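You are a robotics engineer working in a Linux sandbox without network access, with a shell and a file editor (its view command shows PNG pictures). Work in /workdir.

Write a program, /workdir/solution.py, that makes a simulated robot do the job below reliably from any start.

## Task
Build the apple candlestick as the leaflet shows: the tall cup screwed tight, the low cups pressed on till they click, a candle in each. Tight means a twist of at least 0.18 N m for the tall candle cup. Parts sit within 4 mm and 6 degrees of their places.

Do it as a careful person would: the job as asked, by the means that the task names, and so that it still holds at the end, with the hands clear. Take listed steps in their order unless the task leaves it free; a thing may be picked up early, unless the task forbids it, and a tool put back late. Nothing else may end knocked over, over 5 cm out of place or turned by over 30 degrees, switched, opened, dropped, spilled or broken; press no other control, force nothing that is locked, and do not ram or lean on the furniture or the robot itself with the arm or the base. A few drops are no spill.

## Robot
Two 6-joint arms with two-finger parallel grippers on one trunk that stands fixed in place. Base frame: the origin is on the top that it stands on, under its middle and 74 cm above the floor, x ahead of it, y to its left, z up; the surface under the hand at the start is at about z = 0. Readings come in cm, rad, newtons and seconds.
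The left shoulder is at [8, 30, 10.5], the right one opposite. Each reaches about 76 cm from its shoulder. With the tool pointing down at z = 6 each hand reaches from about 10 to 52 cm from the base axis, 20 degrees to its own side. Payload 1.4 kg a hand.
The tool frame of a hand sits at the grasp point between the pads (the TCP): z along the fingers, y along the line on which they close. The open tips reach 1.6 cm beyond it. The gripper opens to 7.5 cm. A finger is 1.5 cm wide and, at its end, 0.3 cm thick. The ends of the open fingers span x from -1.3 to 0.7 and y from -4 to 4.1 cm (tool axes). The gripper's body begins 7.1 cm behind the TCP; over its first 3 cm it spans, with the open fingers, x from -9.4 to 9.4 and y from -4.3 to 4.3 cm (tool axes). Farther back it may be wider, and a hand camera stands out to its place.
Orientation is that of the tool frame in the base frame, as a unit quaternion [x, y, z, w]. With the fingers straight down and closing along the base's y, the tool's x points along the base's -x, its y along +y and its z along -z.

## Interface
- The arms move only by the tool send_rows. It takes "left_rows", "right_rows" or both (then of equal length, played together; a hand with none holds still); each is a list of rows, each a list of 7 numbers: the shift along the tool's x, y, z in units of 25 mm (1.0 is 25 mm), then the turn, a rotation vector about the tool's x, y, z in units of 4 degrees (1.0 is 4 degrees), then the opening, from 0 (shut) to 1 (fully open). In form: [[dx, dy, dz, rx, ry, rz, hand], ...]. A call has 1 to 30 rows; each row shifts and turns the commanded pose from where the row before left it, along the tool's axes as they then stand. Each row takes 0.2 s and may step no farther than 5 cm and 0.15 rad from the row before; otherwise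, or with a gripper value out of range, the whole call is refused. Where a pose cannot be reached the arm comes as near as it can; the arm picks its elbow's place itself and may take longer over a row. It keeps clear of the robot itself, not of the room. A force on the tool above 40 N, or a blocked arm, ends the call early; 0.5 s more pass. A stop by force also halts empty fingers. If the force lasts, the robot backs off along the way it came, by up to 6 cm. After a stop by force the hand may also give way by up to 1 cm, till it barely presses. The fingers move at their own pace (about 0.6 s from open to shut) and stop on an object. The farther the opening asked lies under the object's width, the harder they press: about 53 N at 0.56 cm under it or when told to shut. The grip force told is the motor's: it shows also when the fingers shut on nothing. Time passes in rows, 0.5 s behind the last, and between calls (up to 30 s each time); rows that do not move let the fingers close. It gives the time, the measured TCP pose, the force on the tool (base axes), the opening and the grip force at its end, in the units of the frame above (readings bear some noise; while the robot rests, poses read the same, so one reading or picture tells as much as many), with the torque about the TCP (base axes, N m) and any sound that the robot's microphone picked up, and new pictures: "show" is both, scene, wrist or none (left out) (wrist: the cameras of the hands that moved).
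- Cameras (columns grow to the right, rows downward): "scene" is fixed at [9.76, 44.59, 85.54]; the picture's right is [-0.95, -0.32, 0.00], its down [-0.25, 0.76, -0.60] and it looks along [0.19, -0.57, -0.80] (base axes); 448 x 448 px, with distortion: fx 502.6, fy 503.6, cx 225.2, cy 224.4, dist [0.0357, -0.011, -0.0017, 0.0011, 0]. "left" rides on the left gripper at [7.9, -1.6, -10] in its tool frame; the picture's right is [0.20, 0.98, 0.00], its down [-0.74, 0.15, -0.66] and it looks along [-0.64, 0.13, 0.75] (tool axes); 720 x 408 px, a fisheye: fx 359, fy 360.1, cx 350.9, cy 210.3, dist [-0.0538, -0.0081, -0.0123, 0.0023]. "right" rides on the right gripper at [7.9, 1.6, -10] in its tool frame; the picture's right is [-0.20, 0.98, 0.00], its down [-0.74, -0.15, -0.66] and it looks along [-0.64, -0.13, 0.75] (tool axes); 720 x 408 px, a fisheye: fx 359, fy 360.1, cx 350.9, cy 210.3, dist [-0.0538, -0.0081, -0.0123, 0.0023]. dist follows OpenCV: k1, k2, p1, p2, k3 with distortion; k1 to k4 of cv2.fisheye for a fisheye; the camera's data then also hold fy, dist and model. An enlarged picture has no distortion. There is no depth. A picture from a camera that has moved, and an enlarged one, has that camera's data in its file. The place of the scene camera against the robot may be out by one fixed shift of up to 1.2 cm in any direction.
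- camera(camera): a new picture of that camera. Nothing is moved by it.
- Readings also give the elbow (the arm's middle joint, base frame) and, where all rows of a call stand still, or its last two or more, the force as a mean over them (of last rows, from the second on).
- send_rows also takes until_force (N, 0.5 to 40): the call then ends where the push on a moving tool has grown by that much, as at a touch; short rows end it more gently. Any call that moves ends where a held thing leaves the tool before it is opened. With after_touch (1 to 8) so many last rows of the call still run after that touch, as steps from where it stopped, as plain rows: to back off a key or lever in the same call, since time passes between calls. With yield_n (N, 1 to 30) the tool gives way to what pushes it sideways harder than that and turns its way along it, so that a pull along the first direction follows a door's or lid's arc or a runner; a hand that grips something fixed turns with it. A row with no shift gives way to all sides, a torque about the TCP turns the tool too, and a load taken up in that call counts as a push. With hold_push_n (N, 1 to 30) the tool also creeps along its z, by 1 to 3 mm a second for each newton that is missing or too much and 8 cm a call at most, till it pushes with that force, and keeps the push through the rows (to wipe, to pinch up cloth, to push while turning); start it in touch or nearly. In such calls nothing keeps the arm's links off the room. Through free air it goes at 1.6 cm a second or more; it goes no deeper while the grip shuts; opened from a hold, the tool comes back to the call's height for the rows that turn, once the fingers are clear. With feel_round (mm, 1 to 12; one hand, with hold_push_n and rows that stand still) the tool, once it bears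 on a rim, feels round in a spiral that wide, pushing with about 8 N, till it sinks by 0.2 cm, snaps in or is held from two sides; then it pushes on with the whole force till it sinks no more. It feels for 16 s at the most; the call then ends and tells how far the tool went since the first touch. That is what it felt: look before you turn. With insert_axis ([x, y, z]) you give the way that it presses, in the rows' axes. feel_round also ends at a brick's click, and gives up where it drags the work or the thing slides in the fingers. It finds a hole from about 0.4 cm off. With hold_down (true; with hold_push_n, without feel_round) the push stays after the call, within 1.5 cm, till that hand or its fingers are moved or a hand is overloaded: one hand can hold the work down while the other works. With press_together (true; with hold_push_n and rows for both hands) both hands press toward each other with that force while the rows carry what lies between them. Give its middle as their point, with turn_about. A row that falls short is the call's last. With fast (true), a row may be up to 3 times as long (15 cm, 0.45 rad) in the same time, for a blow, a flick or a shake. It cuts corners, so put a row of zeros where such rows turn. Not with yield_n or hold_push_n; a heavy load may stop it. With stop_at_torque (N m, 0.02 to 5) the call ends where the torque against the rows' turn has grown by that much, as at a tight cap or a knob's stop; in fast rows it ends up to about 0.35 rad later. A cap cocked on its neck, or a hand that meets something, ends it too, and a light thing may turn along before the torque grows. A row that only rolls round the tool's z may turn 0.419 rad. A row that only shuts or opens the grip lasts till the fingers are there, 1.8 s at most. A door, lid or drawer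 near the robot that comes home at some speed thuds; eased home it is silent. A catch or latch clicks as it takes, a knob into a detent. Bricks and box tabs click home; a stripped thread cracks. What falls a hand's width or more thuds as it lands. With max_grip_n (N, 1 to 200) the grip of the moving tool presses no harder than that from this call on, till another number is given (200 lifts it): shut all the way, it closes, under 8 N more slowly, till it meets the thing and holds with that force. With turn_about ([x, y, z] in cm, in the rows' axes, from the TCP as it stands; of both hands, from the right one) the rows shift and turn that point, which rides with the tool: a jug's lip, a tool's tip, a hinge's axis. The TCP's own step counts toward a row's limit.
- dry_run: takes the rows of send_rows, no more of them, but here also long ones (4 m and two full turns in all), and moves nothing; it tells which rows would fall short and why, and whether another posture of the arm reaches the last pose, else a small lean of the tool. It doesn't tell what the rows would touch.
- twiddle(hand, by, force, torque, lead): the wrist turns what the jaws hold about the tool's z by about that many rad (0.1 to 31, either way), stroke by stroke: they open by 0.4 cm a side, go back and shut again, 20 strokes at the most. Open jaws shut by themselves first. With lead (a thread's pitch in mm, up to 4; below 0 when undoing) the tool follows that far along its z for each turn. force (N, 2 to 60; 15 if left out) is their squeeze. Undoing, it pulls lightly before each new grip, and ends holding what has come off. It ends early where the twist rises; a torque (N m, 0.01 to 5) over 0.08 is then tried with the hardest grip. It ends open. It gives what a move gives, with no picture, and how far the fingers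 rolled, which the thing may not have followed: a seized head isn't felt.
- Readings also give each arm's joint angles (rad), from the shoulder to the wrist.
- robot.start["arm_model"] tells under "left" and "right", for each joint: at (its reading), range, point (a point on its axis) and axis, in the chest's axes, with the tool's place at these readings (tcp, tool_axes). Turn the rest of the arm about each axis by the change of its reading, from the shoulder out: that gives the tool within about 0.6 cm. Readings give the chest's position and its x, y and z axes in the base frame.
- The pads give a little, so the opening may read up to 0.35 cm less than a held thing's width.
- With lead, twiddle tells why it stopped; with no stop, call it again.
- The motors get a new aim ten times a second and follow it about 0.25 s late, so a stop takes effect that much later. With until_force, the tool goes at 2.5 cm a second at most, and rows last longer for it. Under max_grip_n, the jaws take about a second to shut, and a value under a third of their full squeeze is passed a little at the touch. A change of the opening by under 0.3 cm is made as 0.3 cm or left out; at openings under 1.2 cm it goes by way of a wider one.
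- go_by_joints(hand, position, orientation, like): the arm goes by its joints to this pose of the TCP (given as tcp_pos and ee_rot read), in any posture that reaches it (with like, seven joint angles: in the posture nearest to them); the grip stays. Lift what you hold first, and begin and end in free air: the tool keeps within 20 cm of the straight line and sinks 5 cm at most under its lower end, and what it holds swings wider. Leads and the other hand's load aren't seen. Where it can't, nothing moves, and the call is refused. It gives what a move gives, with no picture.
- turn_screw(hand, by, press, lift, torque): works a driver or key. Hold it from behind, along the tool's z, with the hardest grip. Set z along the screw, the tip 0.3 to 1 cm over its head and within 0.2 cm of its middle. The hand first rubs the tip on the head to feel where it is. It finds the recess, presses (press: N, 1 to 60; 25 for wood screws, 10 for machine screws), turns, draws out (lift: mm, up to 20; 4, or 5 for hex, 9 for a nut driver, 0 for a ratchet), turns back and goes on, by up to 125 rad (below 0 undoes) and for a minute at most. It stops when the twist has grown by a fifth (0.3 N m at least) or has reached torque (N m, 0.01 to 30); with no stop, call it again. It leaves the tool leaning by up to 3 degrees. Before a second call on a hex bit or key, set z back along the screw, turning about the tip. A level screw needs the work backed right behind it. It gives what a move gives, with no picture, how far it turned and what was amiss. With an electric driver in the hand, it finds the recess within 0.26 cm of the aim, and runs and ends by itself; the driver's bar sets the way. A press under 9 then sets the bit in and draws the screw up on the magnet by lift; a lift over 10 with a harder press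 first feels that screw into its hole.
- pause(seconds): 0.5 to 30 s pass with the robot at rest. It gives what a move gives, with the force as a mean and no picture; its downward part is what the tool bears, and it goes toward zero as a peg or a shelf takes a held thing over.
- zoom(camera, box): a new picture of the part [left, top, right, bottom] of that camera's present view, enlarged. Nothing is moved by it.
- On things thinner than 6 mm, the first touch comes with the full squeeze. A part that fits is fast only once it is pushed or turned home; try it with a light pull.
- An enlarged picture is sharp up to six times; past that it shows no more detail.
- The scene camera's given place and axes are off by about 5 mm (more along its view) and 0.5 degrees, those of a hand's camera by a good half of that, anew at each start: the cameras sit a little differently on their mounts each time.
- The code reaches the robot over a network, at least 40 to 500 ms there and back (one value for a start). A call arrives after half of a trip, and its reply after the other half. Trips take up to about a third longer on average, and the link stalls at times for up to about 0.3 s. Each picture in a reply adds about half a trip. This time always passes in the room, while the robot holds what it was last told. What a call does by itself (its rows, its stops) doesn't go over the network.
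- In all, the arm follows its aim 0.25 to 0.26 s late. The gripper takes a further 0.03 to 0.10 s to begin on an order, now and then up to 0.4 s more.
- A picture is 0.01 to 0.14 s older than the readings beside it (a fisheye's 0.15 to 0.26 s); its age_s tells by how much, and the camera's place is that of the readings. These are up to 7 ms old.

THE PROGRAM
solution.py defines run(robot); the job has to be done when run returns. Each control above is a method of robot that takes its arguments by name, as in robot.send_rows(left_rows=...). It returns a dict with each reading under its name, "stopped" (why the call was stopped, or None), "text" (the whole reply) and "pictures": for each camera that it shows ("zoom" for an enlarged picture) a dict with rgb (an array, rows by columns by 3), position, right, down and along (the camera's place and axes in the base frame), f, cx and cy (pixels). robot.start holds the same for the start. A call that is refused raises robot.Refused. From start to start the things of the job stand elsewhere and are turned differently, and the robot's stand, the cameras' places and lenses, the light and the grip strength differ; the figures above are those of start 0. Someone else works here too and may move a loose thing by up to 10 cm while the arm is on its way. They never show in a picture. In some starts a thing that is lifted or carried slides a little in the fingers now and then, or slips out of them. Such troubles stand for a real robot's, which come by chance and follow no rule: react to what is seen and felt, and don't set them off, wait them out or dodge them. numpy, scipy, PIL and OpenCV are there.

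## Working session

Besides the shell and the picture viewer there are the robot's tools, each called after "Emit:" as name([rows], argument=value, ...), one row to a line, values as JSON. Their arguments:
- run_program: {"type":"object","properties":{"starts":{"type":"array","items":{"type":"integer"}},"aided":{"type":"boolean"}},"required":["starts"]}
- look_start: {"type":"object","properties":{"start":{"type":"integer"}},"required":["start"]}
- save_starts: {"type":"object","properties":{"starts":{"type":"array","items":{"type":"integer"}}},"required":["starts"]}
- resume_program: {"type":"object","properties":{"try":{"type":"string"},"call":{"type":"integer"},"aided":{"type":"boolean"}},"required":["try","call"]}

Start 0 reads:
clock: 0.0
left_tcp_pos: [39.69, 29.56, 10.93]
left_ee_rot: [-0.002, 1.0, -0.003, -0.008]
left_contact_force: [0.0, 0.4, -0.3]
left_torque: [0.01, 0.0, -0.01]
left_gripper_width: 7.5
left_grasp_force: 0.0
left_joint angles: [0.009, 0.44, 0.0, 1.353, 1.365, 1.562, 0.01]
left_elbow: [19.2, 29.89, 34.4]
right_tcp_pos: [39.86, -29.52, 11.92]
right_ee_rot: [0.001, 1.0, 0.005, -0.012]
right_contact_force: [0.3, -0.3, -1.0]
right_torque: [-0.01, -0.04, 0.02]
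right_gripper_width: 7.5
right_grasp_force: 0.0
right_joint angles: [0.009, 0.457, 0.0, 1.286, 1.421, 1.562, 0.01]
right_elbow: [19.69, -29.9, 34.18]
chest position: [0.0, 0.02, 10.5]
chest axes: [[1.0, 0.0, 0.0], [0.0, 1.0, 0.0], [0.0, 0.0, 1.0]]
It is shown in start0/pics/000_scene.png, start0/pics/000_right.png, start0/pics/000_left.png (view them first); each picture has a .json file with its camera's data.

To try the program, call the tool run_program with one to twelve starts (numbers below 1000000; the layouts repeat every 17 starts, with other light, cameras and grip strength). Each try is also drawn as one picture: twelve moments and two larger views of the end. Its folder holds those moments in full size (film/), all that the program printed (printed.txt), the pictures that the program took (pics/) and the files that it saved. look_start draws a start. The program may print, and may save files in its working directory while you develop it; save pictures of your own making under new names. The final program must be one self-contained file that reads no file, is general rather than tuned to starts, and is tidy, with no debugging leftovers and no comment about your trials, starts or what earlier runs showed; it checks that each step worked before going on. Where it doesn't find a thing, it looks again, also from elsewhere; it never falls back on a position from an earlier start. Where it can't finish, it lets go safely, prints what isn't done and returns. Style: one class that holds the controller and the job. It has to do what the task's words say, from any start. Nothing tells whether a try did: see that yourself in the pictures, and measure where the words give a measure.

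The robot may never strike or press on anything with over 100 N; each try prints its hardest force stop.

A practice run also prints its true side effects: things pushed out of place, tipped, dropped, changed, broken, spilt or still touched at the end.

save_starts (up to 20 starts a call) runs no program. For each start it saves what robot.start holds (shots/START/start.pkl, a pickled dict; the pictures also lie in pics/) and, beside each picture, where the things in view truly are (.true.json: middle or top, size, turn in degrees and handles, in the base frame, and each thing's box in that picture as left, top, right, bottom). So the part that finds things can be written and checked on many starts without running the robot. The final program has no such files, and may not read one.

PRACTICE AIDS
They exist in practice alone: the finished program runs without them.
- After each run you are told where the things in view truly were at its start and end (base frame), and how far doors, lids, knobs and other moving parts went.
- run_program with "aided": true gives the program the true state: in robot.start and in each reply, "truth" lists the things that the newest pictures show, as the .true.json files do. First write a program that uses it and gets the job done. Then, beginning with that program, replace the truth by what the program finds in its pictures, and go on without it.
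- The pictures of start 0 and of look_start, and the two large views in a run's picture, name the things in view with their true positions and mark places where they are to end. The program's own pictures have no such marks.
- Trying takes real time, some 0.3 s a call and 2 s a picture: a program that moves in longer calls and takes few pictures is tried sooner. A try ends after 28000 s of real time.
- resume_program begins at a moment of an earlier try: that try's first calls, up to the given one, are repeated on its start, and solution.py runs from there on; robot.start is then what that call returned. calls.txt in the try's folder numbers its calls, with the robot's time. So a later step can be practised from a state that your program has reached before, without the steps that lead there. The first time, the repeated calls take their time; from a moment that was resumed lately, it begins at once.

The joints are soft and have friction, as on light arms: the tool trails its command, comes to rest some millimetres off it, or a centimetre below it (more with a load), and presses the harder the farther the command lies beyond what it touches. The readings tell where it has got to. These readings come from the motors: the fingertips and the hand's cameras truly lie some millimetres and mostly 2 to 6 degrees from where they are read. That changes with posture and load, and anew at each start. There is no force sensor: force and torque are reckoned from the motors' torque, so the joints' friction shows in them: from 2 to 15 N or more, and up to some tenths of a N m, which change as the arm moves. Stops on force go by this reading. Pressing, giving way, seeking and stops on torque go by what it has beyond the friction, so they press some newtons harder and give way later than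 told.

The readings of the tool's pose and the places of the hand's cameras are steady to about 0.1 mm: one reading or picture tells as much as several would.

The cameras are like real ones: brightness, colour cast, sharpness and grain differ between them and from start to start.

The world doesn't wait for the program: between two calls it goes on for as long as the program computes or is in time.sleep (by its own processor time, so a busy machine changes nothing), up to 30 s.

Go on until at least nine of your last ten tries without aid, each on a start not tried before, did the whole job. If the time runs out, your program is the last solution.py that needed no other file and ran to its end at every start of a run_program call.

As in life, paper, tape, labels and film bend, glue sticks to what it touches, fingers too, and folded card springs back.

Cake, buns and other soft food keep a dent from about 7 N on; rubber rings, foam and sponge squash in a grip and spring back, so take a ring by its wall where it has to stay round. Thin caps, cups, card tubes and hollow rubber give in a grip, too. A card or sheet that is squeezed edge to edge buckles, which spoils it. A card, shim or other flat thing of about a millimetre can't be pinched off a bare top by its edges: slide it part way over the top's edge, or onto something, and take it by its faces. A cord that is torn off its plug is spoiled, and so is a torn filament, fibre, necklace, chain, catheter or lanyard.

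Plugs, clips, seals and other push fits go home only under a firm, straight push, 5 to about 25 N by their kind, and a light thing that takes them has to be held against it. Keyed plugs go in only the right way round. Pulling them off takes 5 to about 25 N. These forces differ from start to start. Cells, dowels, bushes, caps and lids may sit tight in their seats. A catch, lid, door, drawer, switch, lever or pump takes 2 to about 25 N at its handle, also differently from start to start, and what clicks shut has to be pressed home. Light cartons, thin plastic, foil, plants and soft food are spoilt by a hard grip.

```bash
cd /workdir; ls -laR . | head -50; cat start0/pics/*.json; nproc; free -g; python3 -V
```

```text
.:
total 16
drwxr-xr-x  4 agent agent 4096 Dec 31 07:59 .
drwxr-xr-x 22 root  root  4096 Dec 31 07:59 ..
drwxr-xr-x  2 agent agent 4096 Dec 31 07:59 pics
drwxr-xr-x  3 agent agent 4096 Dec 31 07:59 start0

./pics:
total 8
drwxr-xr-x 2 agent agent 4096 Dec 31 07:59 .
drwxr-xr-x 4 agent agent 4096 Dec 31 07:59 ..

./start0:
total 12
drwxr-xr-x 3 agent agent 4096 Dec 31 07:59 .
drwxr-xr-x 4 agent agent 4096 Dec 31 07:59 ..
drwxr-xr-x 2 agent agent 4096 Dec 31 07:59 pics

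./start0/pics:
total 1112
drwxr-xr-x 2 agent agent   4096 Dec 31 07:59 .
drwxr-xr-x 3 agent agent   4096 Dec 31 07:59 ..
-rw-r--r-- 1 agent agent    272 Jan  1  1970 000_left.json
-rw-r--r-- 1 agent agent 420580 Jan  1  1970 000_left.png
-rw-r--r-- 1 agent agent    275 Jan  1  1970 000_right.json
-rw-r--r-- 1 agent agent 374018 Jan  1  1970 000_right.png
-rw-r--r-- 1 agent agent    272 Jan  1  1970 000_scene.json
-rw-r--r-- 1 agent agent 318511 Jan  1  1970 000_scene.png
{"position": [31.99, 28.0, 21.04], "right": [-0.2075, 0.9782, -0.004], "down": [0.7487, 0.1614, 0.6431], "along": [0.6296, 0.1305, -0.7658], "f": 359.0, "cx": 350.9, "cy": 210.3, "fy": 360.1, "dist": [-0.0538, -0.0081, -0.0123, 0.0023], "model": "fisheye", "age_s": 0.207}{"position": [32.25, -27.87, 22.17], "right": [0.2035, 0.9791, 0.0033], "down": [0.7554, -0.1591, 0.6357], "along": [0.6229, -0.1269, -0.7719], "f": 359.0, "cx": 350.9, "cy": 210.3, "fy": 360.1, "dist": [-0.0538, -0.0081, -0.0123, 0.0023], "model": "fisheye", "age_s": 0.201}{"position": [9.76, 44.59, 85.54], "right": [-0.948, -0.3183, 0.0], "down": [-0.2541, 0.7569, -0.6021], "along": [0.1916, -0.5707, -0.7984], "f": 502.6, "cx": 225.2, "cy": 224.4, "fy": 503.6, "dist": [0.0357, -0.011, -0.0017, 0.0011, 0], "model": "radial", "age_s": 0.034}2
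               total        used        free      shared  buff/cache   available
Mem:               3           0           3           0           0           3
Swap:              0           0           0
Python 3.13.15
```

View /workdir/start0/pics/000_scene.png

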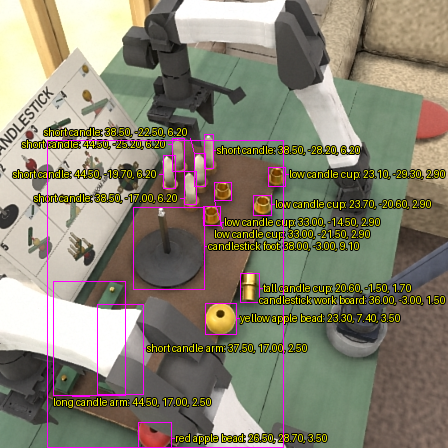

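View /workdir/start0/pics/000_right.png

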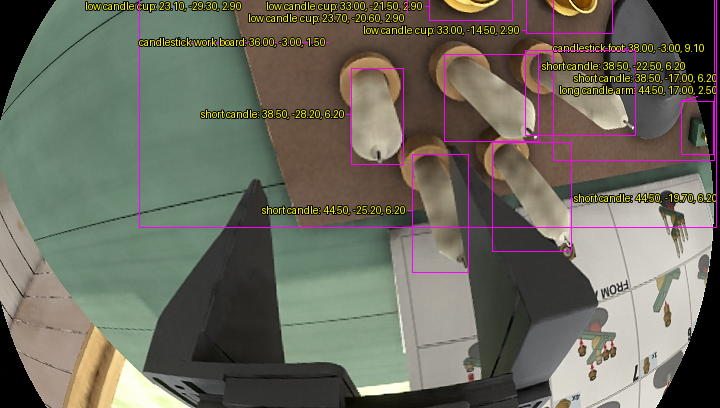

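View /workdir/start0/pics/000_left.png

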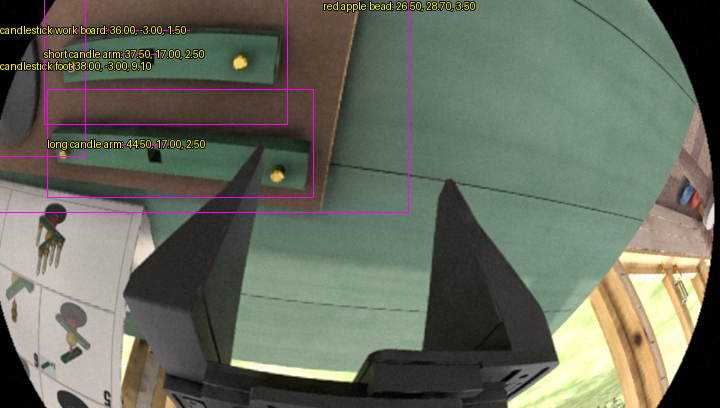

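Emit:
save_starts(starts=[0,1,2,3,4,5,6,7,8,9,10,11,12,13,14,15,16])

```text
shots/0: start.pkl, pics/000_scene.true.json, pics/000_right.true.json, pics/000_left.true.json
shots/1: start.pkl, pics/000_scene.true.json, pics/000_right.true.json, pics/000_left.true.json
shots/2: start.pkl, pics/000_scene.true.json, pics/000_right.true.json, pics/000_left.true.json
shots/3: start.pkl, pics/000_scene.true.json, pics/000_right.true.json, pics/000_left.true.json
shots/4: start.pkl, pics/000_scene.true.json, pics/000_right.true.json, pics/000_left.true.json
shots/5: start.pkl, pics/000_scene.true.json, pics/000_right.true.json, pics/000_left.true.json
shots/6: start.pkl, pics/000_scene.true.json, pics/000_right.true.json, pics/000_left.true.json
shots/7: start.pkl, pics/000_scene.true.json, pics/000_right.true.json, pics/000_left.true.json
shots/8: start.pkl, pics/000_scene.true.json, pics/000_right.true.json, pics/000_left.true.json
shots/9: start.pkl, pics/000_scene.true.json, pics/000_right.true.json, pics/000_left.true.json
shots/10: start.pkl, pics/000_scene.true.json, pics/000_right.true.json, pics/000_left.true.json
shots/11: start.pkl, pics/000_scene.true.json, pics/000_right.true.json, pics/000_left.true.json
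shots/12: start.pkl, pics/000_scene.true.json, pics/000_right.true.json, pics/000_left.true.json
shots/13: start.pkl, pics/000_scene.true.json, pics/000_right.true.json, pics/000_left.true.json
shots/14: start.pkl, pics/000_scene.true.json, pics/000_right.true.json, pics/000_left.true.json
shots/15: start.pkl, pics/000_scene.true.json, pics/000_right.true.json, pics/000_left.true.json
shots/16: start.pkl, pics/000_scene.true.json, pics/000_right.true.json, pics/000_left.true.json
```

```bash
cd /workdir; ls -R shots | head -30; cat shots/0/pics/*scene*.true.json; pip list 2>/dev/null
```

```text
shots:
0
1
10
11
12
13
14
15
16
2
3
4
5
6
7
8
9

shots/0:
pics
start.pkl

shots/0/pics:
000_left.json
000_left.png
000_left.true.json
000_right.json
000_right.png
000_right.true.json
{"time_s": 0.0, "things": [{"name": "candlestick foot", "centre": [38.0, -3.0, 9.1], "size": [14.0, 14.0, 15.7], "yaw": -90.0, "tilt": 0, "foot_top_z": [1.2, 16.9], "box": [133, 207, 204, 289]}, {"name": "red apple bead", "centre": [26.5, 28.7, 3.5], "size": [5.4, 5.4, 4.6], "yaw": -170.0, "tilt": 0, "foot_top_z": [1.2, 5.8], "box": [138, 422, 171, 450]}, {"name": "long candle arm", "centre": [44.5, 17.0, 2.5], "size": [21.2, 2.8, 2.5], "yaw": -90.0, "tilt": 0, "foot_top_z": [1.2, 3.7], "box": [53, 281, 125, 395]}, {"name": "yellow apple bead", "centre": [23.3, 7.4, 3.5], "size": [5.4, 5.4, 4.6], "yaw": -91.0, "tilt": 0, "foot_top_z": [1.2, 5.8], "box": [205, 303, 236, 334]}, {"name": "short candle arm", "centre": [37.5, 17.0, 2.5], "size": [16.0, 2.8, 2.5], "yaw": -90.0, "tilt": 0, "foot_top_z": [1.2, 3.7], "box": [97, 304, 143, 394]}, {"name": "short candle", "centre": [38.5, -17.0, 6.2], "size": [2.0, 2.0, 10.0], "yaw": -90.0, "tilt": 0, "foot_top_z": [1.2, 11.2], "box": [184, 171, 196, 204]}, {"name":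 "short candle", "centre": [38.5, -22.5, 6.2], "size": [2.0, 2.0, 10.0], "yaw": -90.0, "tilt": 0, "foot_top_z": [1.2, 11.2], "box": [194, 153, 205, 186]}, {"name": "short candle", "centre": [38.5, -28.2, 6.2], "size": [2.0, 2.0, 10.0], "yaw": -92.0, "tilt": 2, "foot_top_z": [1.2, 11.3], "box": [204, 134, 213, 168]}, {"name": "short candle", "centre": [44.5, -19.7, 6.2], "size": [2.0, 2.0, 10.0], "yaw": -90.0, "tilt": 0, "foot_top_z": [1.2, 11.2], "box": [163, 155, 175, 188]}, {"name": "short candle", "centre": [44.5, -25.2, 6.2], "size": [2.0, 2.0, 10.0], "yaw": -90.0, "tilt": 0, "foot_top_z": [1.2, 11.2], "box": [172, 138, 184, 171]}, {"name": "tall candle cup", "centre": [20.6, -1.5, 1.7], "size": [3.7, 3.7, 5.1], "yaw": 106.0, "tilt": 75, "foot_top_z": [-0.7, 4.2], "box": [240, 273, 259, 302]}, {"name": "low candle cup", "centre": [33.0, -14.5, 2.9], "size": [3.7, 3.7, 3.4], "yaw": -90.0, "tilt": 0, "foot_top_z": [1.2, 4.6], "box": [203, 206, 220, 225]}, {"name": "low candle cup", "centre": [33.0, -21.5, 2.9], "size": [3.7, 3.7, 3.4], "yaw": -90.0, "tilt": 0, "foot_top_z": [1.2, 4.6], "box": [214, 182, 231, 200]}, {"name": "low candle cup", "centre": [23.1, -29.3, 2.9], "size": [3.7, 3.7, 3.4], "yaw": 159.0, "tilt": 0, "foot_top_z": [1.2, 4.6], "box": [268, 167, 285, 186]}, {"name": "low candle cup", "centre": [23.7, -20.6, 2.9], "size": [3.7, 3.7, 3.4], "yaw": -54.0, "tilt": 0, "foot_top_z": [1.2, 4.6], "box": [253, 195, 271, 215]}, {"name": "candlestick work board", "centre": [36.0, -3.0, 1.5], "size": [64.0, 26.0, 3.0], "yaw": -90.0, "tilt": 0, "foot_top_z": [0.0, 3.0], "box": [47, 140, 283, 447]}]}
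```

```bash
cd /workdir; python3 -c "
import pickle,json
d=pickle.load(open('shots/0/start.pkl','rb'))
for k,v in d.items():
    if k=='pictures':
        for c,p in v.items(): print(c,{a:(b if a!='rgb' else b.shape) for a,b in p.items()})
    else: print(k,v)
import cv2,scipy,numpy;print(cv2.__version__,scipy.__version__,numpy.__version__)
for s in range(17):
    t=json.load(open(f'shots/{s}/pics/000_scene.true.json'))['things']
    print('---',s)
    for x in t: print('  ',x['name'],x['centre'],x['size'] if s<3 else '',x['yaw'],x['tilt'] or '',end=';')
    print()
"
python3 -c "
import pickle,numpy as np,cv2
ims=[pickle.load(open(f'/workdir/shots/{s}/start.pkl','rb'))['pictures']['scene']['rgb'] for s in range(17)]
for k in range(2):
    a=ims[k*9:k*9+9]
    while len(a)<9:a.append(np.zeros_like(a[0]))
    cv2.imwrite(f'/workdir/pics/m{k}.png',np.vstack([np.hstack(a[i*3:i*3+3]) for i in range(3)])[:,:,::-1])
"; python3 -m pip list 2>/dev/null; which gcc g++ cc; python3 -c "import torch"
```

```text
stopped None
text clock: 0.0
left_tcp_pos: [39.69, 29.56, 10.93]
left_ee_rot: [-0.002, 1.0, -0.003, -0.008]
left_contact_force: [0.0, 0.4, -0.3]
left_torque: [0.01, 0.0, -0.01]
left_gripper_width: 7.5
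left_grasp_force: 0.0
left_joint angles: [0.009, 0.44, 0.0, 1.353, 1.365, 1.562, 0.01]
left_elbow: [19.2, 29.89, 34.4]
right_tcp_pos: [39.86, -29.52, 11.92]
right_ee_rot: [0.001, 1.0, 0.005, -0.012]
right_contact_force: [0.3, -0.3, -1.0]
right_torque: [-0.01, -0.04, 0.02]
right_gripper_width: 7.5
right_grasp_force: 0.0
right_joint angles: [0.009, 0.457, 0.0, 1.286, 1.421, 1.562, 0.01]
right_elbow: [19.69, -29.9, 34.18]
chest position: [0.0, 0.02, 10.5]
chest axes: [[1.0, 0.0, 0.0], [0.0, 1.0, 0.0], [0.0, 0.0, 1.0]]
clock 0.0
left_tcp_pos [39.69, 29.56, 10.93]
left_ee_rot [-0.002, 1.0, -0.003, -0.008]
left_contact_force [0.0, 0.4, -0.3]
left_torque [0.01, 0.0, -0.01]
left_gripper_width 7.5
left_grasp_force 0.0
left_joint angles [0.009, 0.44, 0.0, 1.353, 1.365, 1.562, 0.01]
left_elbow [19.2, 29.89, 34.4]
right_tcp_pos [39.86, -29.52, 11.92]
right_ee_rot [0.001, 1.0, 0.005, -0.012]
right_contact_force [0.3, -0.3, -1.0]
right_torque [-0.01, -0.04, 0.02]
right_gripper_width 7.5
right_grasp_force 0.0
right_joint angles [0.009, 0.457, 0.0, 1.286, 1.421, 1.562, 0.01]
right_elbow [19.69, -29.9, 34.18]
chest position [0.0, 0.02, 10.5]
chest axes [[1.0, 0.0, 0.0], [0.0, 1.0, 0.0], [0.0, 0.0, 1.0]]
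scene {'position': array([ 9.76, 44.59, 85.54]), 'right': array([-0.948 , -0.3183,  0.    ]), 'down': array([-0.2541,  0.7569, -0.6021]), 'along': array([ 0.1916, -0.5707, -0.7984]), 'f': 502.6, 'cx': 225.2, 'cy': 224.4, 'fy': 503.6, 'dist': array([ 0.0357, -0.011 , -0.0017,  0.0011,  0.    ]), 'model': 'radial', 'age_s': 0.034, 'rgb': (448, 448, 3)}
right {'position': array([ 32.25, -27.87,  22.17]), 'right': array([0.2035, 0.9791, 0.0033]), 'down': array([ 0.7554, -0.1591,  0.6357]), 'along': array([ 0.6229, -0.1269, -0.7719]), 'f': 359.0, 'cx': 350.9, 'cy': 210.3, 'fy': 360.1, 'dist': array([-0.0538, -0.0081, -0.0123,  0.0023]), 'model': 'fisheye', 'age_s': 0.201, 'rgb': (408, 720, 3)}
left {'position': array([31.99, 28.  , 21.04]), 'right': array([-0.2075,  0.9782, -0.004 ]), 'down': array([0.7487, 0.1614, 0.6431]), 'along': array([ 0.6296,  0.1305, -0.7658]), 'f': 359.0, 'cx': 350.9, 'cy': 210.3, 'fy': 360.1, 'dist': array([-0.0538, -0.0081, -0.0123,  0.0023]), 'model': 'fisheye', 'age_s': 0.207, 'rgb': (408, 720, 3)}
arm_model {'left': {'at': [0.00785, 0.43965, 0.0, 1.35176, 1.36555, 1.56277, 0.01065], 'range': [[-2.58309, 3.01942], [-1.53589, 2.05949], [0.0, 0.0], [0.03491, 3.05433], [-1.53589, 1.53589], [0.03491, 3.10669], [-2.05949, 2.05949]], 'point': [[6.0, 30.0, -4.09], [8.0, 29.98, 0.0], [8.0, 29.98, 0.0], [19.24, 29.89, 23.89], [44.46, 29.7, 24.38], [48.29, 29.67, 16.92], [44.29, 29.67, 13.46]], 'axis': [[0.0, 0.0, -1.0], [0.0079, 1.0, 0.0], [0.0, 0.0, 0.0], [0.0079, 1.0, 0.0], [0.0079, 1.0, 0.0], [0.9999, -0.0079, -0.0154], [0.0155, 0.0078, 0.9999]], 'slides': [False, False, False, False, False, False, False], 'tcp': [39.68, 29.56, 0.43], 'tool_axes': [[-0.9999, -0.0028, 0.0155], [-0.0029, 1.0, -0.0078], [-0.0155, -0.0078, -0.9999]]}, 'right': {'at': [0.0089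, 0.45797, 0.0, 1.28718, 1.42105, 1.5619, 0.011], 'range': [[-2.58309, 3.01942], [-1.53589, 2.05949], [0.0, 0.0], [0.03491, 3.05433], [-1.53589, 1.53589], [0.03491, 3.10669], [-2.05949, 2.05949]], 'point': [[6.0, -30.0, -4.09], [8.0, -29.98, 0.0], [8.0, -29.98, 0.0], [19.67, -29.88, 23.68], [44.84, -29.65, 25.34], [48.61, -29.62, 17.85], [44.57, -29.63, 14.42]], 'axis': [[0.0, 0.0, 1.0], [-0.0089, 1.0, 0.0], [0.0, 0.0, 0.0], [-0.0089, 1.0, 0.0], [-0.0089, 1.0, 0.0], [-0.9997, -0.0088, 0.0246], [-0.0247, 0.0087, -0.9997]], 'slides': [False, False, False, False, False, False, False], 'tcp': [39.85, -29.5, 1.43], 'tool_axes': [[-0.9997, 0.0021, 0.0247], [0.0024, 1.0, 0.0086], [-0.0247, 0.0087, -0.9997]]}}
4.12.0 1.16.1 2.3.5
--- 0
   candlestick foot [38.0, -3.0, 9.1] [14.0, 14.0, 15.7] -90.0 ;   red apple bead [26.5, 28.7, 3.5] [5.4, 5.4, 4.6] -170.0 ;   long candle arm [44.5, 17.0, 2.5] [21.2, 2.8, 2.5] -90.0 ;   yellow apple bead [23.3, 7.4, 3.5] [5.4, 5.4, 4.6] -91.0 ;   short candle arm [37.5, 17.0, 2.5] [16.0, 2.8, 2.5] -90.0 ;   short candle [38.5, -17.0, 6.2] [2.0, 2.0, 10.0] -90.0 ;   short candle [38.5, -22.5, 6.2] [2.0, 2.0, 10.0] -90.0 ;   short candle [38.5, -28.2, 6.2] [2.0, 2.0, 10.0] -92.0 2;   short candle [44.5, -19.7, 6.2] [2.0, 2.0, 10.0] -90.0 ;   short candle [44.5, -25.2, 6.2] [2.0, 2.0, 10.0] -90.0 ;   tall candle cup [20.6, -1.5, 1.7] [3.7, 3.7, 5.1] 106.0 75;   low candle cup [33.0, -14.5, 2.9] [3.7, 3.7, 3.4] -90.0 ;   low candle cup [33.0, -21.5, 2.9] [3.7, 3.7, 3.4] -90.0 ;   low candle cup [23.1, -29.3, 2.9] [3.7, 3.7, 3.4] 159.0 ;   low candle cup [23.7, -20.6, 2.9] [3.7, 3.7, 3.4] -54.0 ;   candlestick work board [36.0, -3.0, 1.5] [64.0, 26.0, 3.0] -90.0 ;
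--- 1
   candlestick foot [38.0, -3.0, 9.1] [14.0, 14.0, 15.7] -90.0 ;   red apple bead [27.8, 24.4, 3.5] [5.4, 5.4, 4.6] 93.0 ;   long candle arm [44.5, 17.0, 2.5] [21.2, 2.8, 2.5] -90.0 ;   yellow apple bead [23.2, 10.9, 3.5] [5.4, 5.4, 4.6] -153.0 ;   short candle arm [37.5, 17.0, 2.5] [16.0, 2.8, 2.5] -90.0 ;   short candle [38.5, -17.0, 6.2] [2.0, 2.0, 10.0] -90.0 ;   short candle [38.5, -22.5, 6.2] [2.0, 2.0, 10.0] -90.0 ;   short candle [38.5, -28.0, 6.2] [2.0, 2.0, 10.0] -94.0 ;   short candle [44.5, -19.7, 6.2] [2.0, 2.0, 10.0] -90.0 ;   short candle [44.5, -25.2, 6.2] [2.0, 2.0, 10.0] -90.0 ;   tall candle cup [24.6, -30.9, 2.9] [3.7, 3.7, 5.1] 57.0 75;   low candle cup [33.0, -14.5, 2.9] [3.7, 3.7, 3.4] -90.0 ;   low candle cup [33.0, -21.5, 2.9] [3.7, 3.7, 3.4] -90.0 ;   low candle cup [26.8, -17.2, 2.9] [3.7, 3.7, 3.4] -54.0 ;   low candle cup [25.9, -8.3, 2.9] [3.7, 3.7, 3.4] 136.0 ;   candlestick work board [36.0, -3.0, 1.5] [64.0, 26.0, 3.0] -90.0 ;
--- 2
   candlestick foot [32.6, 2.0, 9.1] [14.0, 14.0, 15.7] -88.0 ;   red apple bead [3.3, 10.9, 2.6] [5.4, 5.4, 4.6] -142.0 37;   long candle arm [38.5, 22.2, 2.5] [21.2, 2.8, 2.5] -88.0 ;   yellow apple bead [25.3, 17.3, 3.5] [5.4, 5.4, 4.6] -14.0 ;   short candle arm [31.5, 22.0, 2.5] [16.0, 2.8, 2.5] -88.0 ;   short candle [33.5, -11.9, 6.2] [2.0, 2.0, 10.0] -88.0 ;   short candle [33.7, -17.4, 6.2] [2.0, 2.0, 10.0] -88.0 ;   short candle [33.9, -22.9, 6.2] [2.0, 2.0, 10.0] -88.0 ;   short candle [39.6, -14.5, 6.2] [2.0, 2.0, 10.0] -88.0 ;   short candle [39.8, -19.9, 6.2] [2.0, 2.0, 10.0] -88.0 ;   tall candle cup [19.9, 1.1, 2.9] [3.7, 3.7, 5.1] 149.0 75;   low candle cup [28.0, -9.6, 2.9] [3.7, 3.7, 3.4] -88.0 ;   low candle cup [28.2, -16.6, 2.9] [3.7, 3.7, 3.4] -88.0 ;   low candle cup [16.8, -24.8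, 1.8] [3.7, 3.7, 3.4] -101.0 54;   low candle cup [33.0, -31.6, 1.8] [3.7, 3.7, 3.4] -171.0 53;   candlestick work board [30.6, 2.0, 1.5] [64.0, 26.0, 3.0] -88.0 ;
--- 3
   candlestick foot [38.0, 2.0, 9.1]  -90.0 ;   red apple bead [30.0, 27.3, 3.5]  -166.0 ;   long candle arm [44.5, 22.0, 2.5]  -90.0 ;   yellow apple bead [13.8, -10.1, 2.3]  -121.0 180;   short candle arm [37.5, 22.0, 2.5]  -90.0 ;   short candle [38.5, -12.0, 6.2]  -90.0 ;   short candle [38.5, -17.5, 6.2]  -90.0 ;   short candle [38.5, -23.0, 6.2]  -90.0 ;   short candle [44.5, -14.7, 6.2]  -90.0 ;   short candle [44.5, -20.2, 6.2]  -90.0 ;   tall candle cup [47.0, -24.5, 2.9]  105.0 75;   low candle cup [34.0, -11.0, 2.9]  87.0 ;   low candle cup [33.0, -16.5, 2.9]  -90.0 ;   low candle cup [23.1, 6.6, 2.9]  -40.0 ;   low candle cup [24.5, -26.3, 2.9]  -98.0 ;   candlestick work board [36.0, 2.0, 1.5]  -90.0 ;
--- 4
   candlestick foot [37.8, 3.4, 9.1]  -89.0 ;   red apple bead [24.2, 34.7, 3.5]  37.0 ;   long candle arm [44.0, 23.5, 2.5]  -89.0 ;   yellow apple bead [25.0, 19.6, 3.5]  -94.0 ;   short candle arm [37.0, 23.3, 2.5]  -89.0 ;   short candle [38.5, -10.6, 6.2]  -89.0 ;   short candle [38.6, -16.1, 6.2]  -89.0 ;   short candle [38.7, -21.6, 6.2]  -89.0 ;   short candle [44.5, -13.2, 6.2]  -89.0 ;   short candle [44.6, -18.7, 6.2]  -89.0 ;   tall candle cup [26.9, -30.3, 2.4]  -70.0 56;   low candle cup [33.0, -8.2, 2.9]  -89.0 ;   low candle cup [33.1, -15.2, 2.9]  -89.0 ;   low candle cup [27.2, -15.0, 2.9]  120.0 ;   low candle cup [21.4, 1.6, 1.7]  -173.0 3;   candlestick work board [35.8, 3.3, 1.5]  -89.0 ;
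--- 5
   candlestick foot [32.7, 12.5, 9.1]  -88.0 ;   red apple bead [17.6, 17.7, 3.5]  -53.0 ;   long candle arm [38.5, 32.7, 2.5]  -88.0 ;   yellow apple bead [9.0, 8.2, 2.3]  -101.0 180;   short candle arm [31.5, 32.5, 2.5]  -88.0 ;   short candle [33.7, -1.5, 6.2]  -88.0 ;   short candle [33.9, -7.0, 6.2]  -88.0 ;   short candle [34.0, -12.4, 6.2]  -88.0 ;   short candle [39.8, -4.0, 6.2]  -88.0 ;   short candle [40.0, -9.4, 6.2]  -88.0 ;   tall candle cup [34.0, -17.7, 2.9]  -179.0 75;   low candle cup [28.1, 0.9, 2.9]  -88.0 ;   low candle cup [38.5, 1.8, 2.9]  165.0 ;   low candle cup [20.2, -16.5, 2.9]  -70.0 ;   low candle cup [39.5, -17.5, 2.9]  5.0 ;   candlestick work board [30.7, 12.5, 1.5]  -88.0 ;
--- 6
   candlestick foot [34.0, 6.5, 9.1]  85.0 ;   red apple bead [14.7, 22.1, 2.3]  -104.0 180;   long candle arm [45.5, 29.7, 2.5]  89.0 ;   yellow apple bead [27.9, 44.0, 2.7]  -178.0 103;   short candle arm [37.5, 27.0, 2.5]  -90.0 ;   short candle [38.5, -7.0, 6.2]  -90.0 ;   short candle [38.5, -12.5, 6.2]  -90.0 ;   short candle [38.5, -18.0, 6.2]  -90.0 ;   short candle [44.5, -9.7, 6.2]  -90.0 ;   short candle [44.5, -15.2, 6.2]  -90.0 ;   tall candle cup [31.6, -12.6, 2.9]  -75.0 75;   low candle cup [33.0, -4.5, 2.9]  -90.0 ;   low candle cup [44.7, -4.5, 2.9]  -177.0 ;   low candle cup [52.2, -17.4, 1.7]  2.0 107;   low candle cup [25.1, -26.7, 1.8]  177.0 54;   candlestick work board [36.0, 7.0, 1.5]  -90.0 ;
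--- 7
   candlestick foot [33.0, 7.0, 9.1]  -90.0 ;   red apple bead [23.3, 35.9, 3.5]  -65.0 ;   long candle arm [39.5, 27.0, 2.5]  -90.0 ;   yellow apple bead [10.2, 1.1, 2.3]  -55.0 180;   short candle arm [32.5, 27.0, 2.5]  -90.0 ;   short candle [33.5, -7.0, 6.2]  -90.0 ;   short candle [33.5, -12.5, 6.2]  -90.0 ;   short candle [33.5, -18.0, 6.2]  -90.0 ;   short candle [39.5, -9.7, 6.2]  -90.0 ;   short candle [39.5, -15.2, 6.2]  -90.0 ;   tall candle cup [15.6, -30.0, 1.7]  4.0 75;   low candle cup [28.0, -4.5, 2.9]  -90.0 ;   low candle cup [28.0, -11.5, 2.9]  -90.0 ;   low candle cup [13.7, -17.2, 1.7]  105.0 107;   low candle cup [16.3, -6.5, 1.7]  -164.0 2;   candlestick work board [31.0, 7.0, 1.5]  -90.0 ;
--- 8
   candlestick foot [38.0, -3.0, 9.1]  -90.0 ;   red apple bead [25.0, 19.5, 3.5]  -115.0 ;   long candle arm [44.5, 17.0, 2.5]  -90.0 ;   yellow apple bead [28.5, 12.0, 3.5]  -90.0 ;   short candle arm [37.5, 17.0, 2.5]  -90.0 ;   short candle [38.5, -17.0, 6.2]  -90.0 ;   short candle [38.5, -22.5, 6.2]  -90.0 ;   short candle [38.5, -27.9, 6.2]  -90.0 1;   short candle [44.5, -19.7, 6.2]  -90.0 ;   short candle [44.5, -25.2, 6.2]  -90.0 ;   tall candle cup [25.0, -5.6, 2.9]  -38.0 75;   low candle cup [33.0, -14.5, 2.9]  -90.0 ;   low candle cup [33.0, -21.5, 2.9]  -90.0 ;   low candle cup [27.2, 4.8, 2.9]  -150.0 ;   low candle cup [20.9, -23.2, 1.7]  9.0 ;   candlestick work board [36.0, -3.0, 1.5]  -90.0 ;
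--- 9
   candlestick foot [33.3, -8.3, 9.1]  -7.0 ;   red apple bead [27.2, 19.4, 3.5]  31.0 ;   long candle arm [44.5, 12.0, 2.5]  -90.0 ;   yellow apple bead [14.0, 7.5, 2.3]  -156.0 180;   short candle arm [37.5, 12.0, 2.5]  -90.0 ;   short candle [38.5, -22.0, 6.2]  -90.0 ;   short candle [38.5, -27.4, 6.2]  -90.0 2;   short candle [38.5, -33.0, 6.2]  -90.0 ;   short candle [44.5, -24.7, 6.2]  -90.0 ;   short candle [44.5, -30.2, 6.2]  -90.0 ;   tall candle cup [44.0, -35.0, 2.9]  125.0 75;   low candle cup [45.8, -17.8, 2.9]  -68.0 ;   low candle cup [33.1, -28.0, 2.9]  -13.0 ;   low candle cup [21.8, -33.4, 1.7]  82.0 3;   low candle cup [28.9, -20.7, 2.9]  38.0 ;   candlestick work board [36.0, -8.0, 1.5]  -90.0 ;
--- 10
   candlestick foot [37.9, 2.7, 9.1]  -89.0 ;   red apple bead [22.4, 33.0, 3.5]  3.0 ;   long candle arm [43.9, 22.8, 2.5]  -89.0 ;   yellow apple bead [13.8, 9.6, 2.3]  150.0 180;   short candle arm [36.9, 22.7, 2.5]  -89.0 ;   short candle [38.7, -11.3, 6.2]  -89.0 ;   short candle [38.8, -16.8, 6.2]  -89.0 ;   short candle [38.9, -22.3, 6.2]  -89.0 ;   short candle [44.7, -13.8, 6.2]  -89.0 ;   short candle [44.9, -19.3, 6.2]  -89.0 ;   tall candle cup [42.0, -28.1, 2.9]  -155.0 75;   low candle cup [45.8, -8.5, 2.9]  -57.0 ;   low candle cup [33.8, -9.0, 2.9]  36.0 ;   low candle cup [19.7, 2.3, 1.7]  -38.0 104;   low candle cup [21.7, -18.6, 1.9]  -159.0 58;   candlestick work board [35.9, 2.7, 1.5]  -89.0 ;
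--- 11
   candlestick foot [38.0, 12.0, 9.1]  -90.0 ;   red apple bead [29.1, 38.7, 3.5]  93.0 ;   long candle arm [44.5, 32.0, 2.5]  -90.0 ;   yellow apple bead [20.7, 37.5, 2.3]  -44.0 1;   short candle arm [37.5, 32.0, 2.5]  -90.0 ;   short candle [38.5, -2.0, 6.2]  -90.0 ;   short candle [38.5, -7.5, 6.2]  -90.0 ;   short candle [38.5, -13.0, 6.2]  -90.0 ;   short candle [44.5, -4.7, 6.2]  -90.0 ;   short candle [44.5, -10.2, 6.2]  -90.0 ;   tall candle cup [22.7, -11.9, 2.5]  169.0 51;   low candle cup [33.0, 0.5, 2.9]  -90.0 ;   low candle cup [33.0, -6.5, 2.9]  -90.0 ;   low candle cup [33.4, -12.8, 2.9]  122.0 ;   low candle cup [51.0, -16.9, 1.7]  -100.0 ;   candlestick work board [36.0, 12.0, 1.5]  -90.0 ;
--- 12
   candlestick foot [33.0, -3.0, 9.1]  -90.0 ;   red apple bead [26.6, 27.4, 3.5]  98.0 ;   long candle arm [39.5, 17.0, 2.5]  -90.0 ;   yellow apple bead [13.4, 17.3, 2.6]  -99.0 63;   short candle arm [32.5, 17.0, 2.5]  -90.0 ;   short candle [33.5, -17.0, 6.2]  -90.0 ;   short candle [33.5, -22.5, 6.2]  -90.0 ;   short candle [33.5, -28.0, 6.2]  -90.0 ;   short candle [39.5, -19.7, 6.2]  -90.0 ;   short candle [39.5, -25.0, 6.2]  -90.0 3;   tall candle cup [25.3, -27.7, 2.9]  -163.0 75;   low candle cup [28.0, -14.5, 2.9]  -90.0 ;   low candle cup [28.0, -21.5, 2.9]  -90.0 ;   low candle cup [16.8, -31.9, 1.7]  27.0 3;   low candle cup [21.9, 1.1, 2.9]  38.0 ;   candlestick work board [31.0, -3.0, 1.5]  -90.0 ;
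--- 13
   candlestick foot [38.0, 12.0, 9.1]  -90.0 ;   red apple bead [26.4, 34.7, 3.5]  5.0 ;   long candle arm [44.5, 32.0, 2.5]  -90.0 ;   yellow apple bead [28.5, 27.0, 3.5]  -90.0 ;   short candle arm [37.5, 32.0, 2.5]  -90.0 ;   short candle [38.5, -2.0, 6.2]  -90.0 ;   short candle [38.5, -7.5, 6.2]  -90.0 ;   short candle [38.5, -13.0, 6.2]  -90.0 ;   short candle [44.5, -4.7, 6.2]  -90.0 ;   short candle [44.5, -10.2, 6.2]  -90.0 ;   tall candle cup [29.9, -16.5, 2.9]  105.0 75;   low candle cup [33.0, 0.5, 2.9]  -90.0 ;   low candle cup [44.5, 1.2, 2.9]  171.0 ;   low candle cup [24.1, -6.7, 2.9]  -161.0 ;   low candle cup [26.4, 13.5, 2.9]  128.0 ;   candlestick work board [36.0, 12.0, 1.5]  -90.0 ;
--- 14
   candlestick foot [33.0, 7.0, 9.1]  -90.0 ;   red apple bead [16.0, 37.9, 2.6]  11.0 40;   long candle arm [43.4, 6.6, 2.5]  89.0 ;   yellow apple bead [10.1, 14.5, 2.3]  -100.0 180;   short candle arm [32.5, 27.0, 2.5]  -90.0 ;   short candle [33.5, -7.0, 6.2]  -90.0 ;   short candle [33.5, -12.5, 6.2]  -90.0 ;   short candle [33.5, -18.0, 6.2]  -90.0 ;   short candle [39.5, -9.7, 6.2]  -90.0 ;   short candle [39.5, -15.2, 6.2]  -90.0 ;   tall candle cup [35.7, -24.0, 2.9]  14.0 75;   low candle cup [28.0, -4.5, 2.9]  -90.0 ;   low candle cup [28.0, -11.5, 2.9]  -90.0 ;   low candle cup [16.3, -3.4, 1.8]  -48.0 50;   low candle cup [16.7, -15.1, 1.7]  -50.0 3;   candlestick leaflet [57.4, 15.2, 13.3]  -93.0 ;
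--- 15
   candlestick foot [28.0, -3.0, 9.1]  -90.0 ;   red apple bead [18.4, 14.9, 3.5]  -126.0 ;   long candle arm [34.5, 17.0, 2.5]  -90.0 ;   yellow apple bead [14.7, 4.3, 3.5]  -26.0 ;   short candle arm [27.5, 17.0, 2.5]  -90.0 ;   short candle [28.5, -17.0, 6.2]  -90.0 ;   short candle [28.5, -22.5, 6.2]  -90.0 ;   short candle [28.5, -28.0, 6.2]  -90.0 ;   short candle [34.5, -19.7, 6.2]  -90.0 ;   short candle [34.5, -25.2, 6.2]  -90.0 ;   tall candle cup [23.8, -33.4, 2.9]  -6.0 75;   low candle cup [23.0, -14.5, 2.9]  -90.0 ;   low candle cup [34.3, -13.8, 2.9]  164.0 ;   low candle cup [14.8, -8.6, 2.9]  120.0 ;   low candle cup [35.0, -32.3, 2.9]  22.0 ;   candlestick leaflet [55.0, -8.8, 13.3]  -97.0 ;
--- 16
   candlestick foot [38.0, 2.0, 9.1]  -90.0 ;   red apple bead [23.8, 25.1, 3.5]  38.0 ;   long candle arm [44.5, 22.0, 2.5]  -90.0 ;   yellow apple bead [24.2, -3.6, 3.5]  -54.0 ;   short candle arm [37.5, 22.0, 2.5]  -90.0 ;   short candle [38.5, -12.0, 6.2]  -90.0 ;   short candle [38.5, -17.5, 6.2]  -90.0 ;   short candle [38.5, -23.0, 6.2]  -90.0 ;   short candle [44.5, -14.7, 6.2]  -90.0 ;   short candle [44.5, -20.2, 6.2]  -90.0 ;   tall candle cup [45.5, -26.0, 2.9]  -149.0 75;   low candle cup [33.0, -9.5, 2.9]  -90.0 ;   low candle cup [33.0, -16.5, 2.9]  -90.0 ;   low candle cup [27.4, -26.8, 2.9]  7.0 ;   low candle cup [21.5, -26.1, 1.7]  170.0 2;   candlestick work board [36.0, 2.0, 1.5]  -90.0 ;which: no gcc in (/usr/local/sbin:/usr/local/bin:/usr/sbin:/usr/bin:/sbin:/bin)
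which: no g++ in (/usr/local/sbin:/usr/local/bin:/usr/sbin:/usr/bin:/sbin:/bin)
which: no cc in (/usr/local/sbin:/usr/local/bin:/usr/sbin:/usr/bin:/sbin:/bin)
Traceback (most recent call last):
  File "<string>", line 1, in <module>
    import torch
ModuleNotFoundError: No module named 'torch'
```

View /workdir/pics/m0.png

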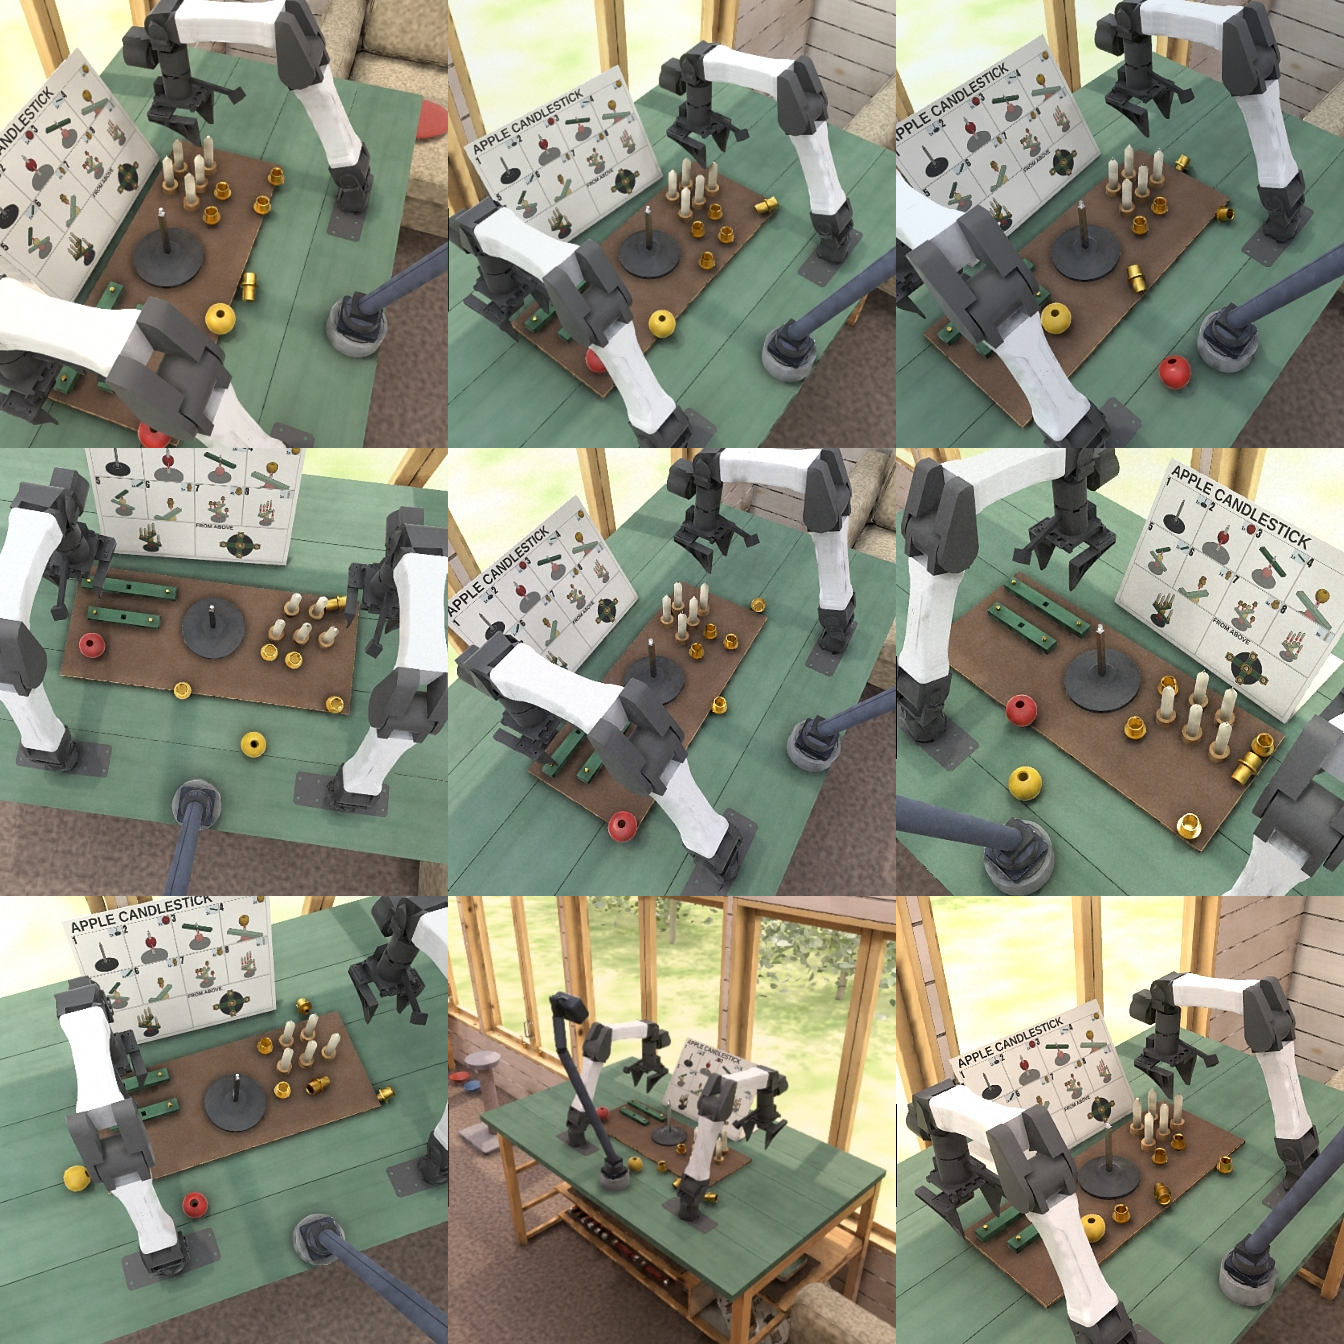

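View /workdir/pics/m1.png

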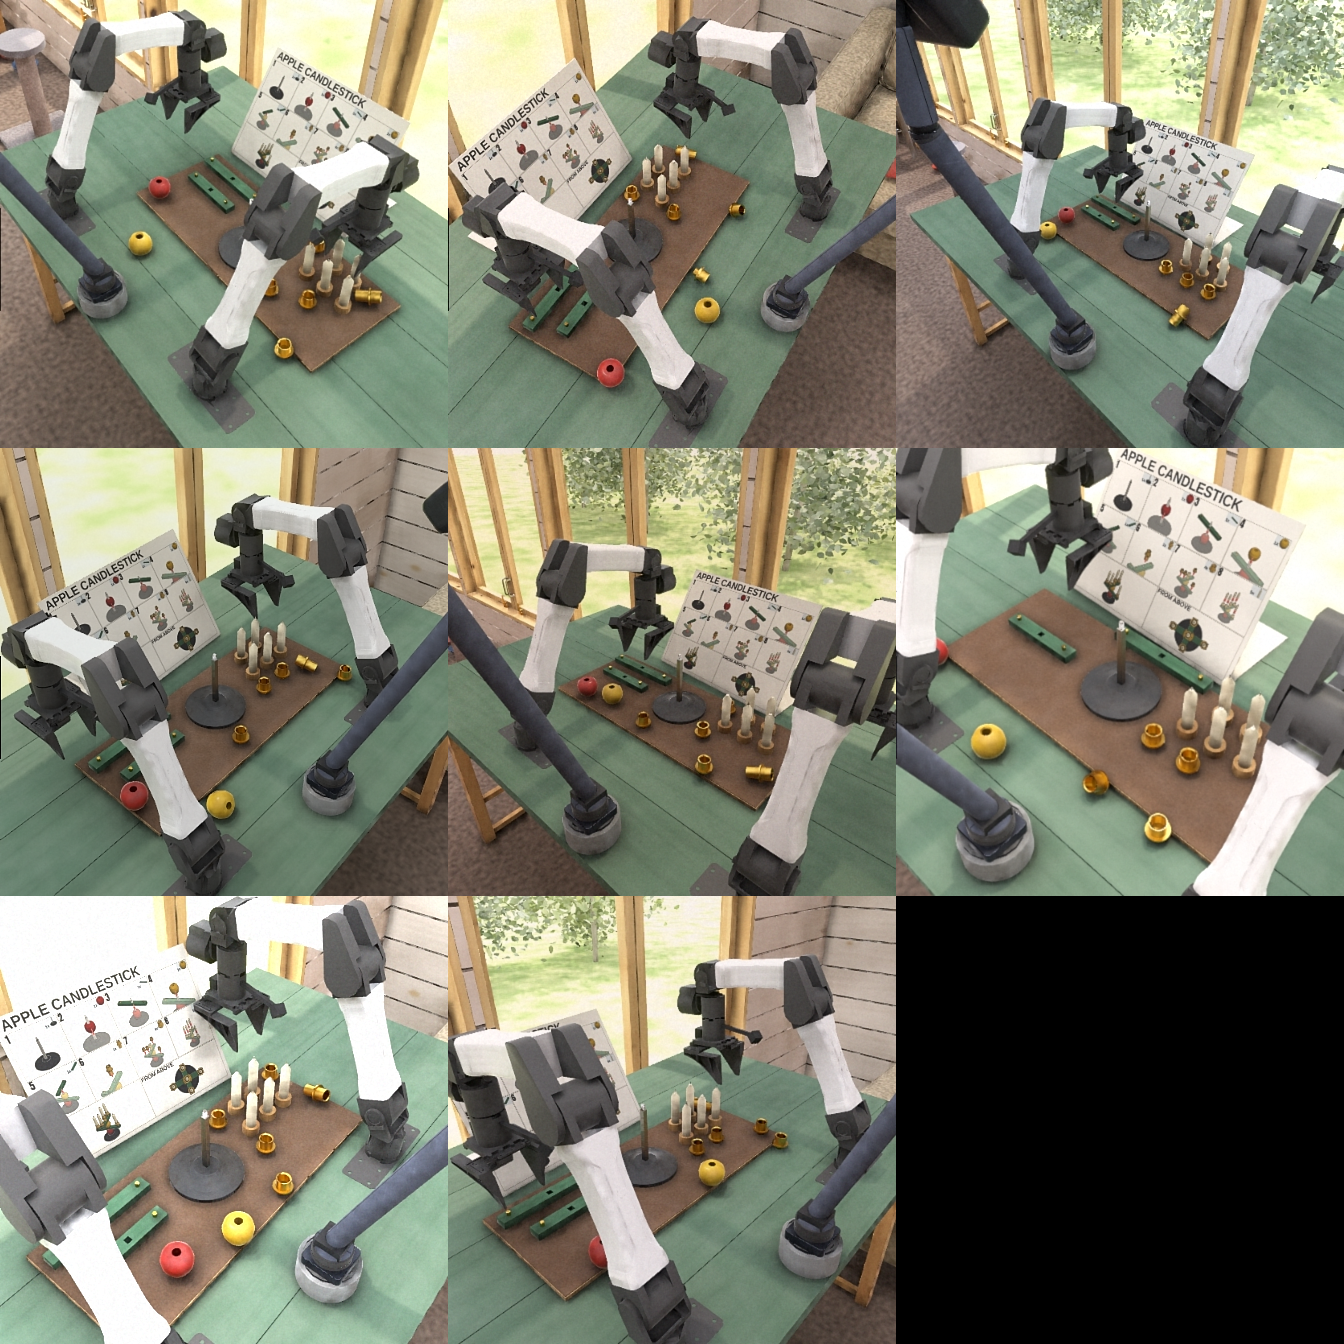

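```bash
cd /workdir; cat > solution.py <<'E'
import cv2
def run(robot):
    for i,b in enumerate([[215,0,448,275],[225,35,335,145],[320,70,448,198],[215,100,325,210],[300,150,420,270],[150,160,260,270],[50,110,210,230],[250,210,400,400]]):
        r=robot.zoom(camera='scene',box=b)
        p=r['pictures']['zoom']
        print({k:(v if k!='rgb' else v.shape) for k,v in p.items()}, r['text'])
        cv2.imwrite(f'z{i}.png',p['rgb'][:,:,::-1])
E
```

```text
(no output)
```

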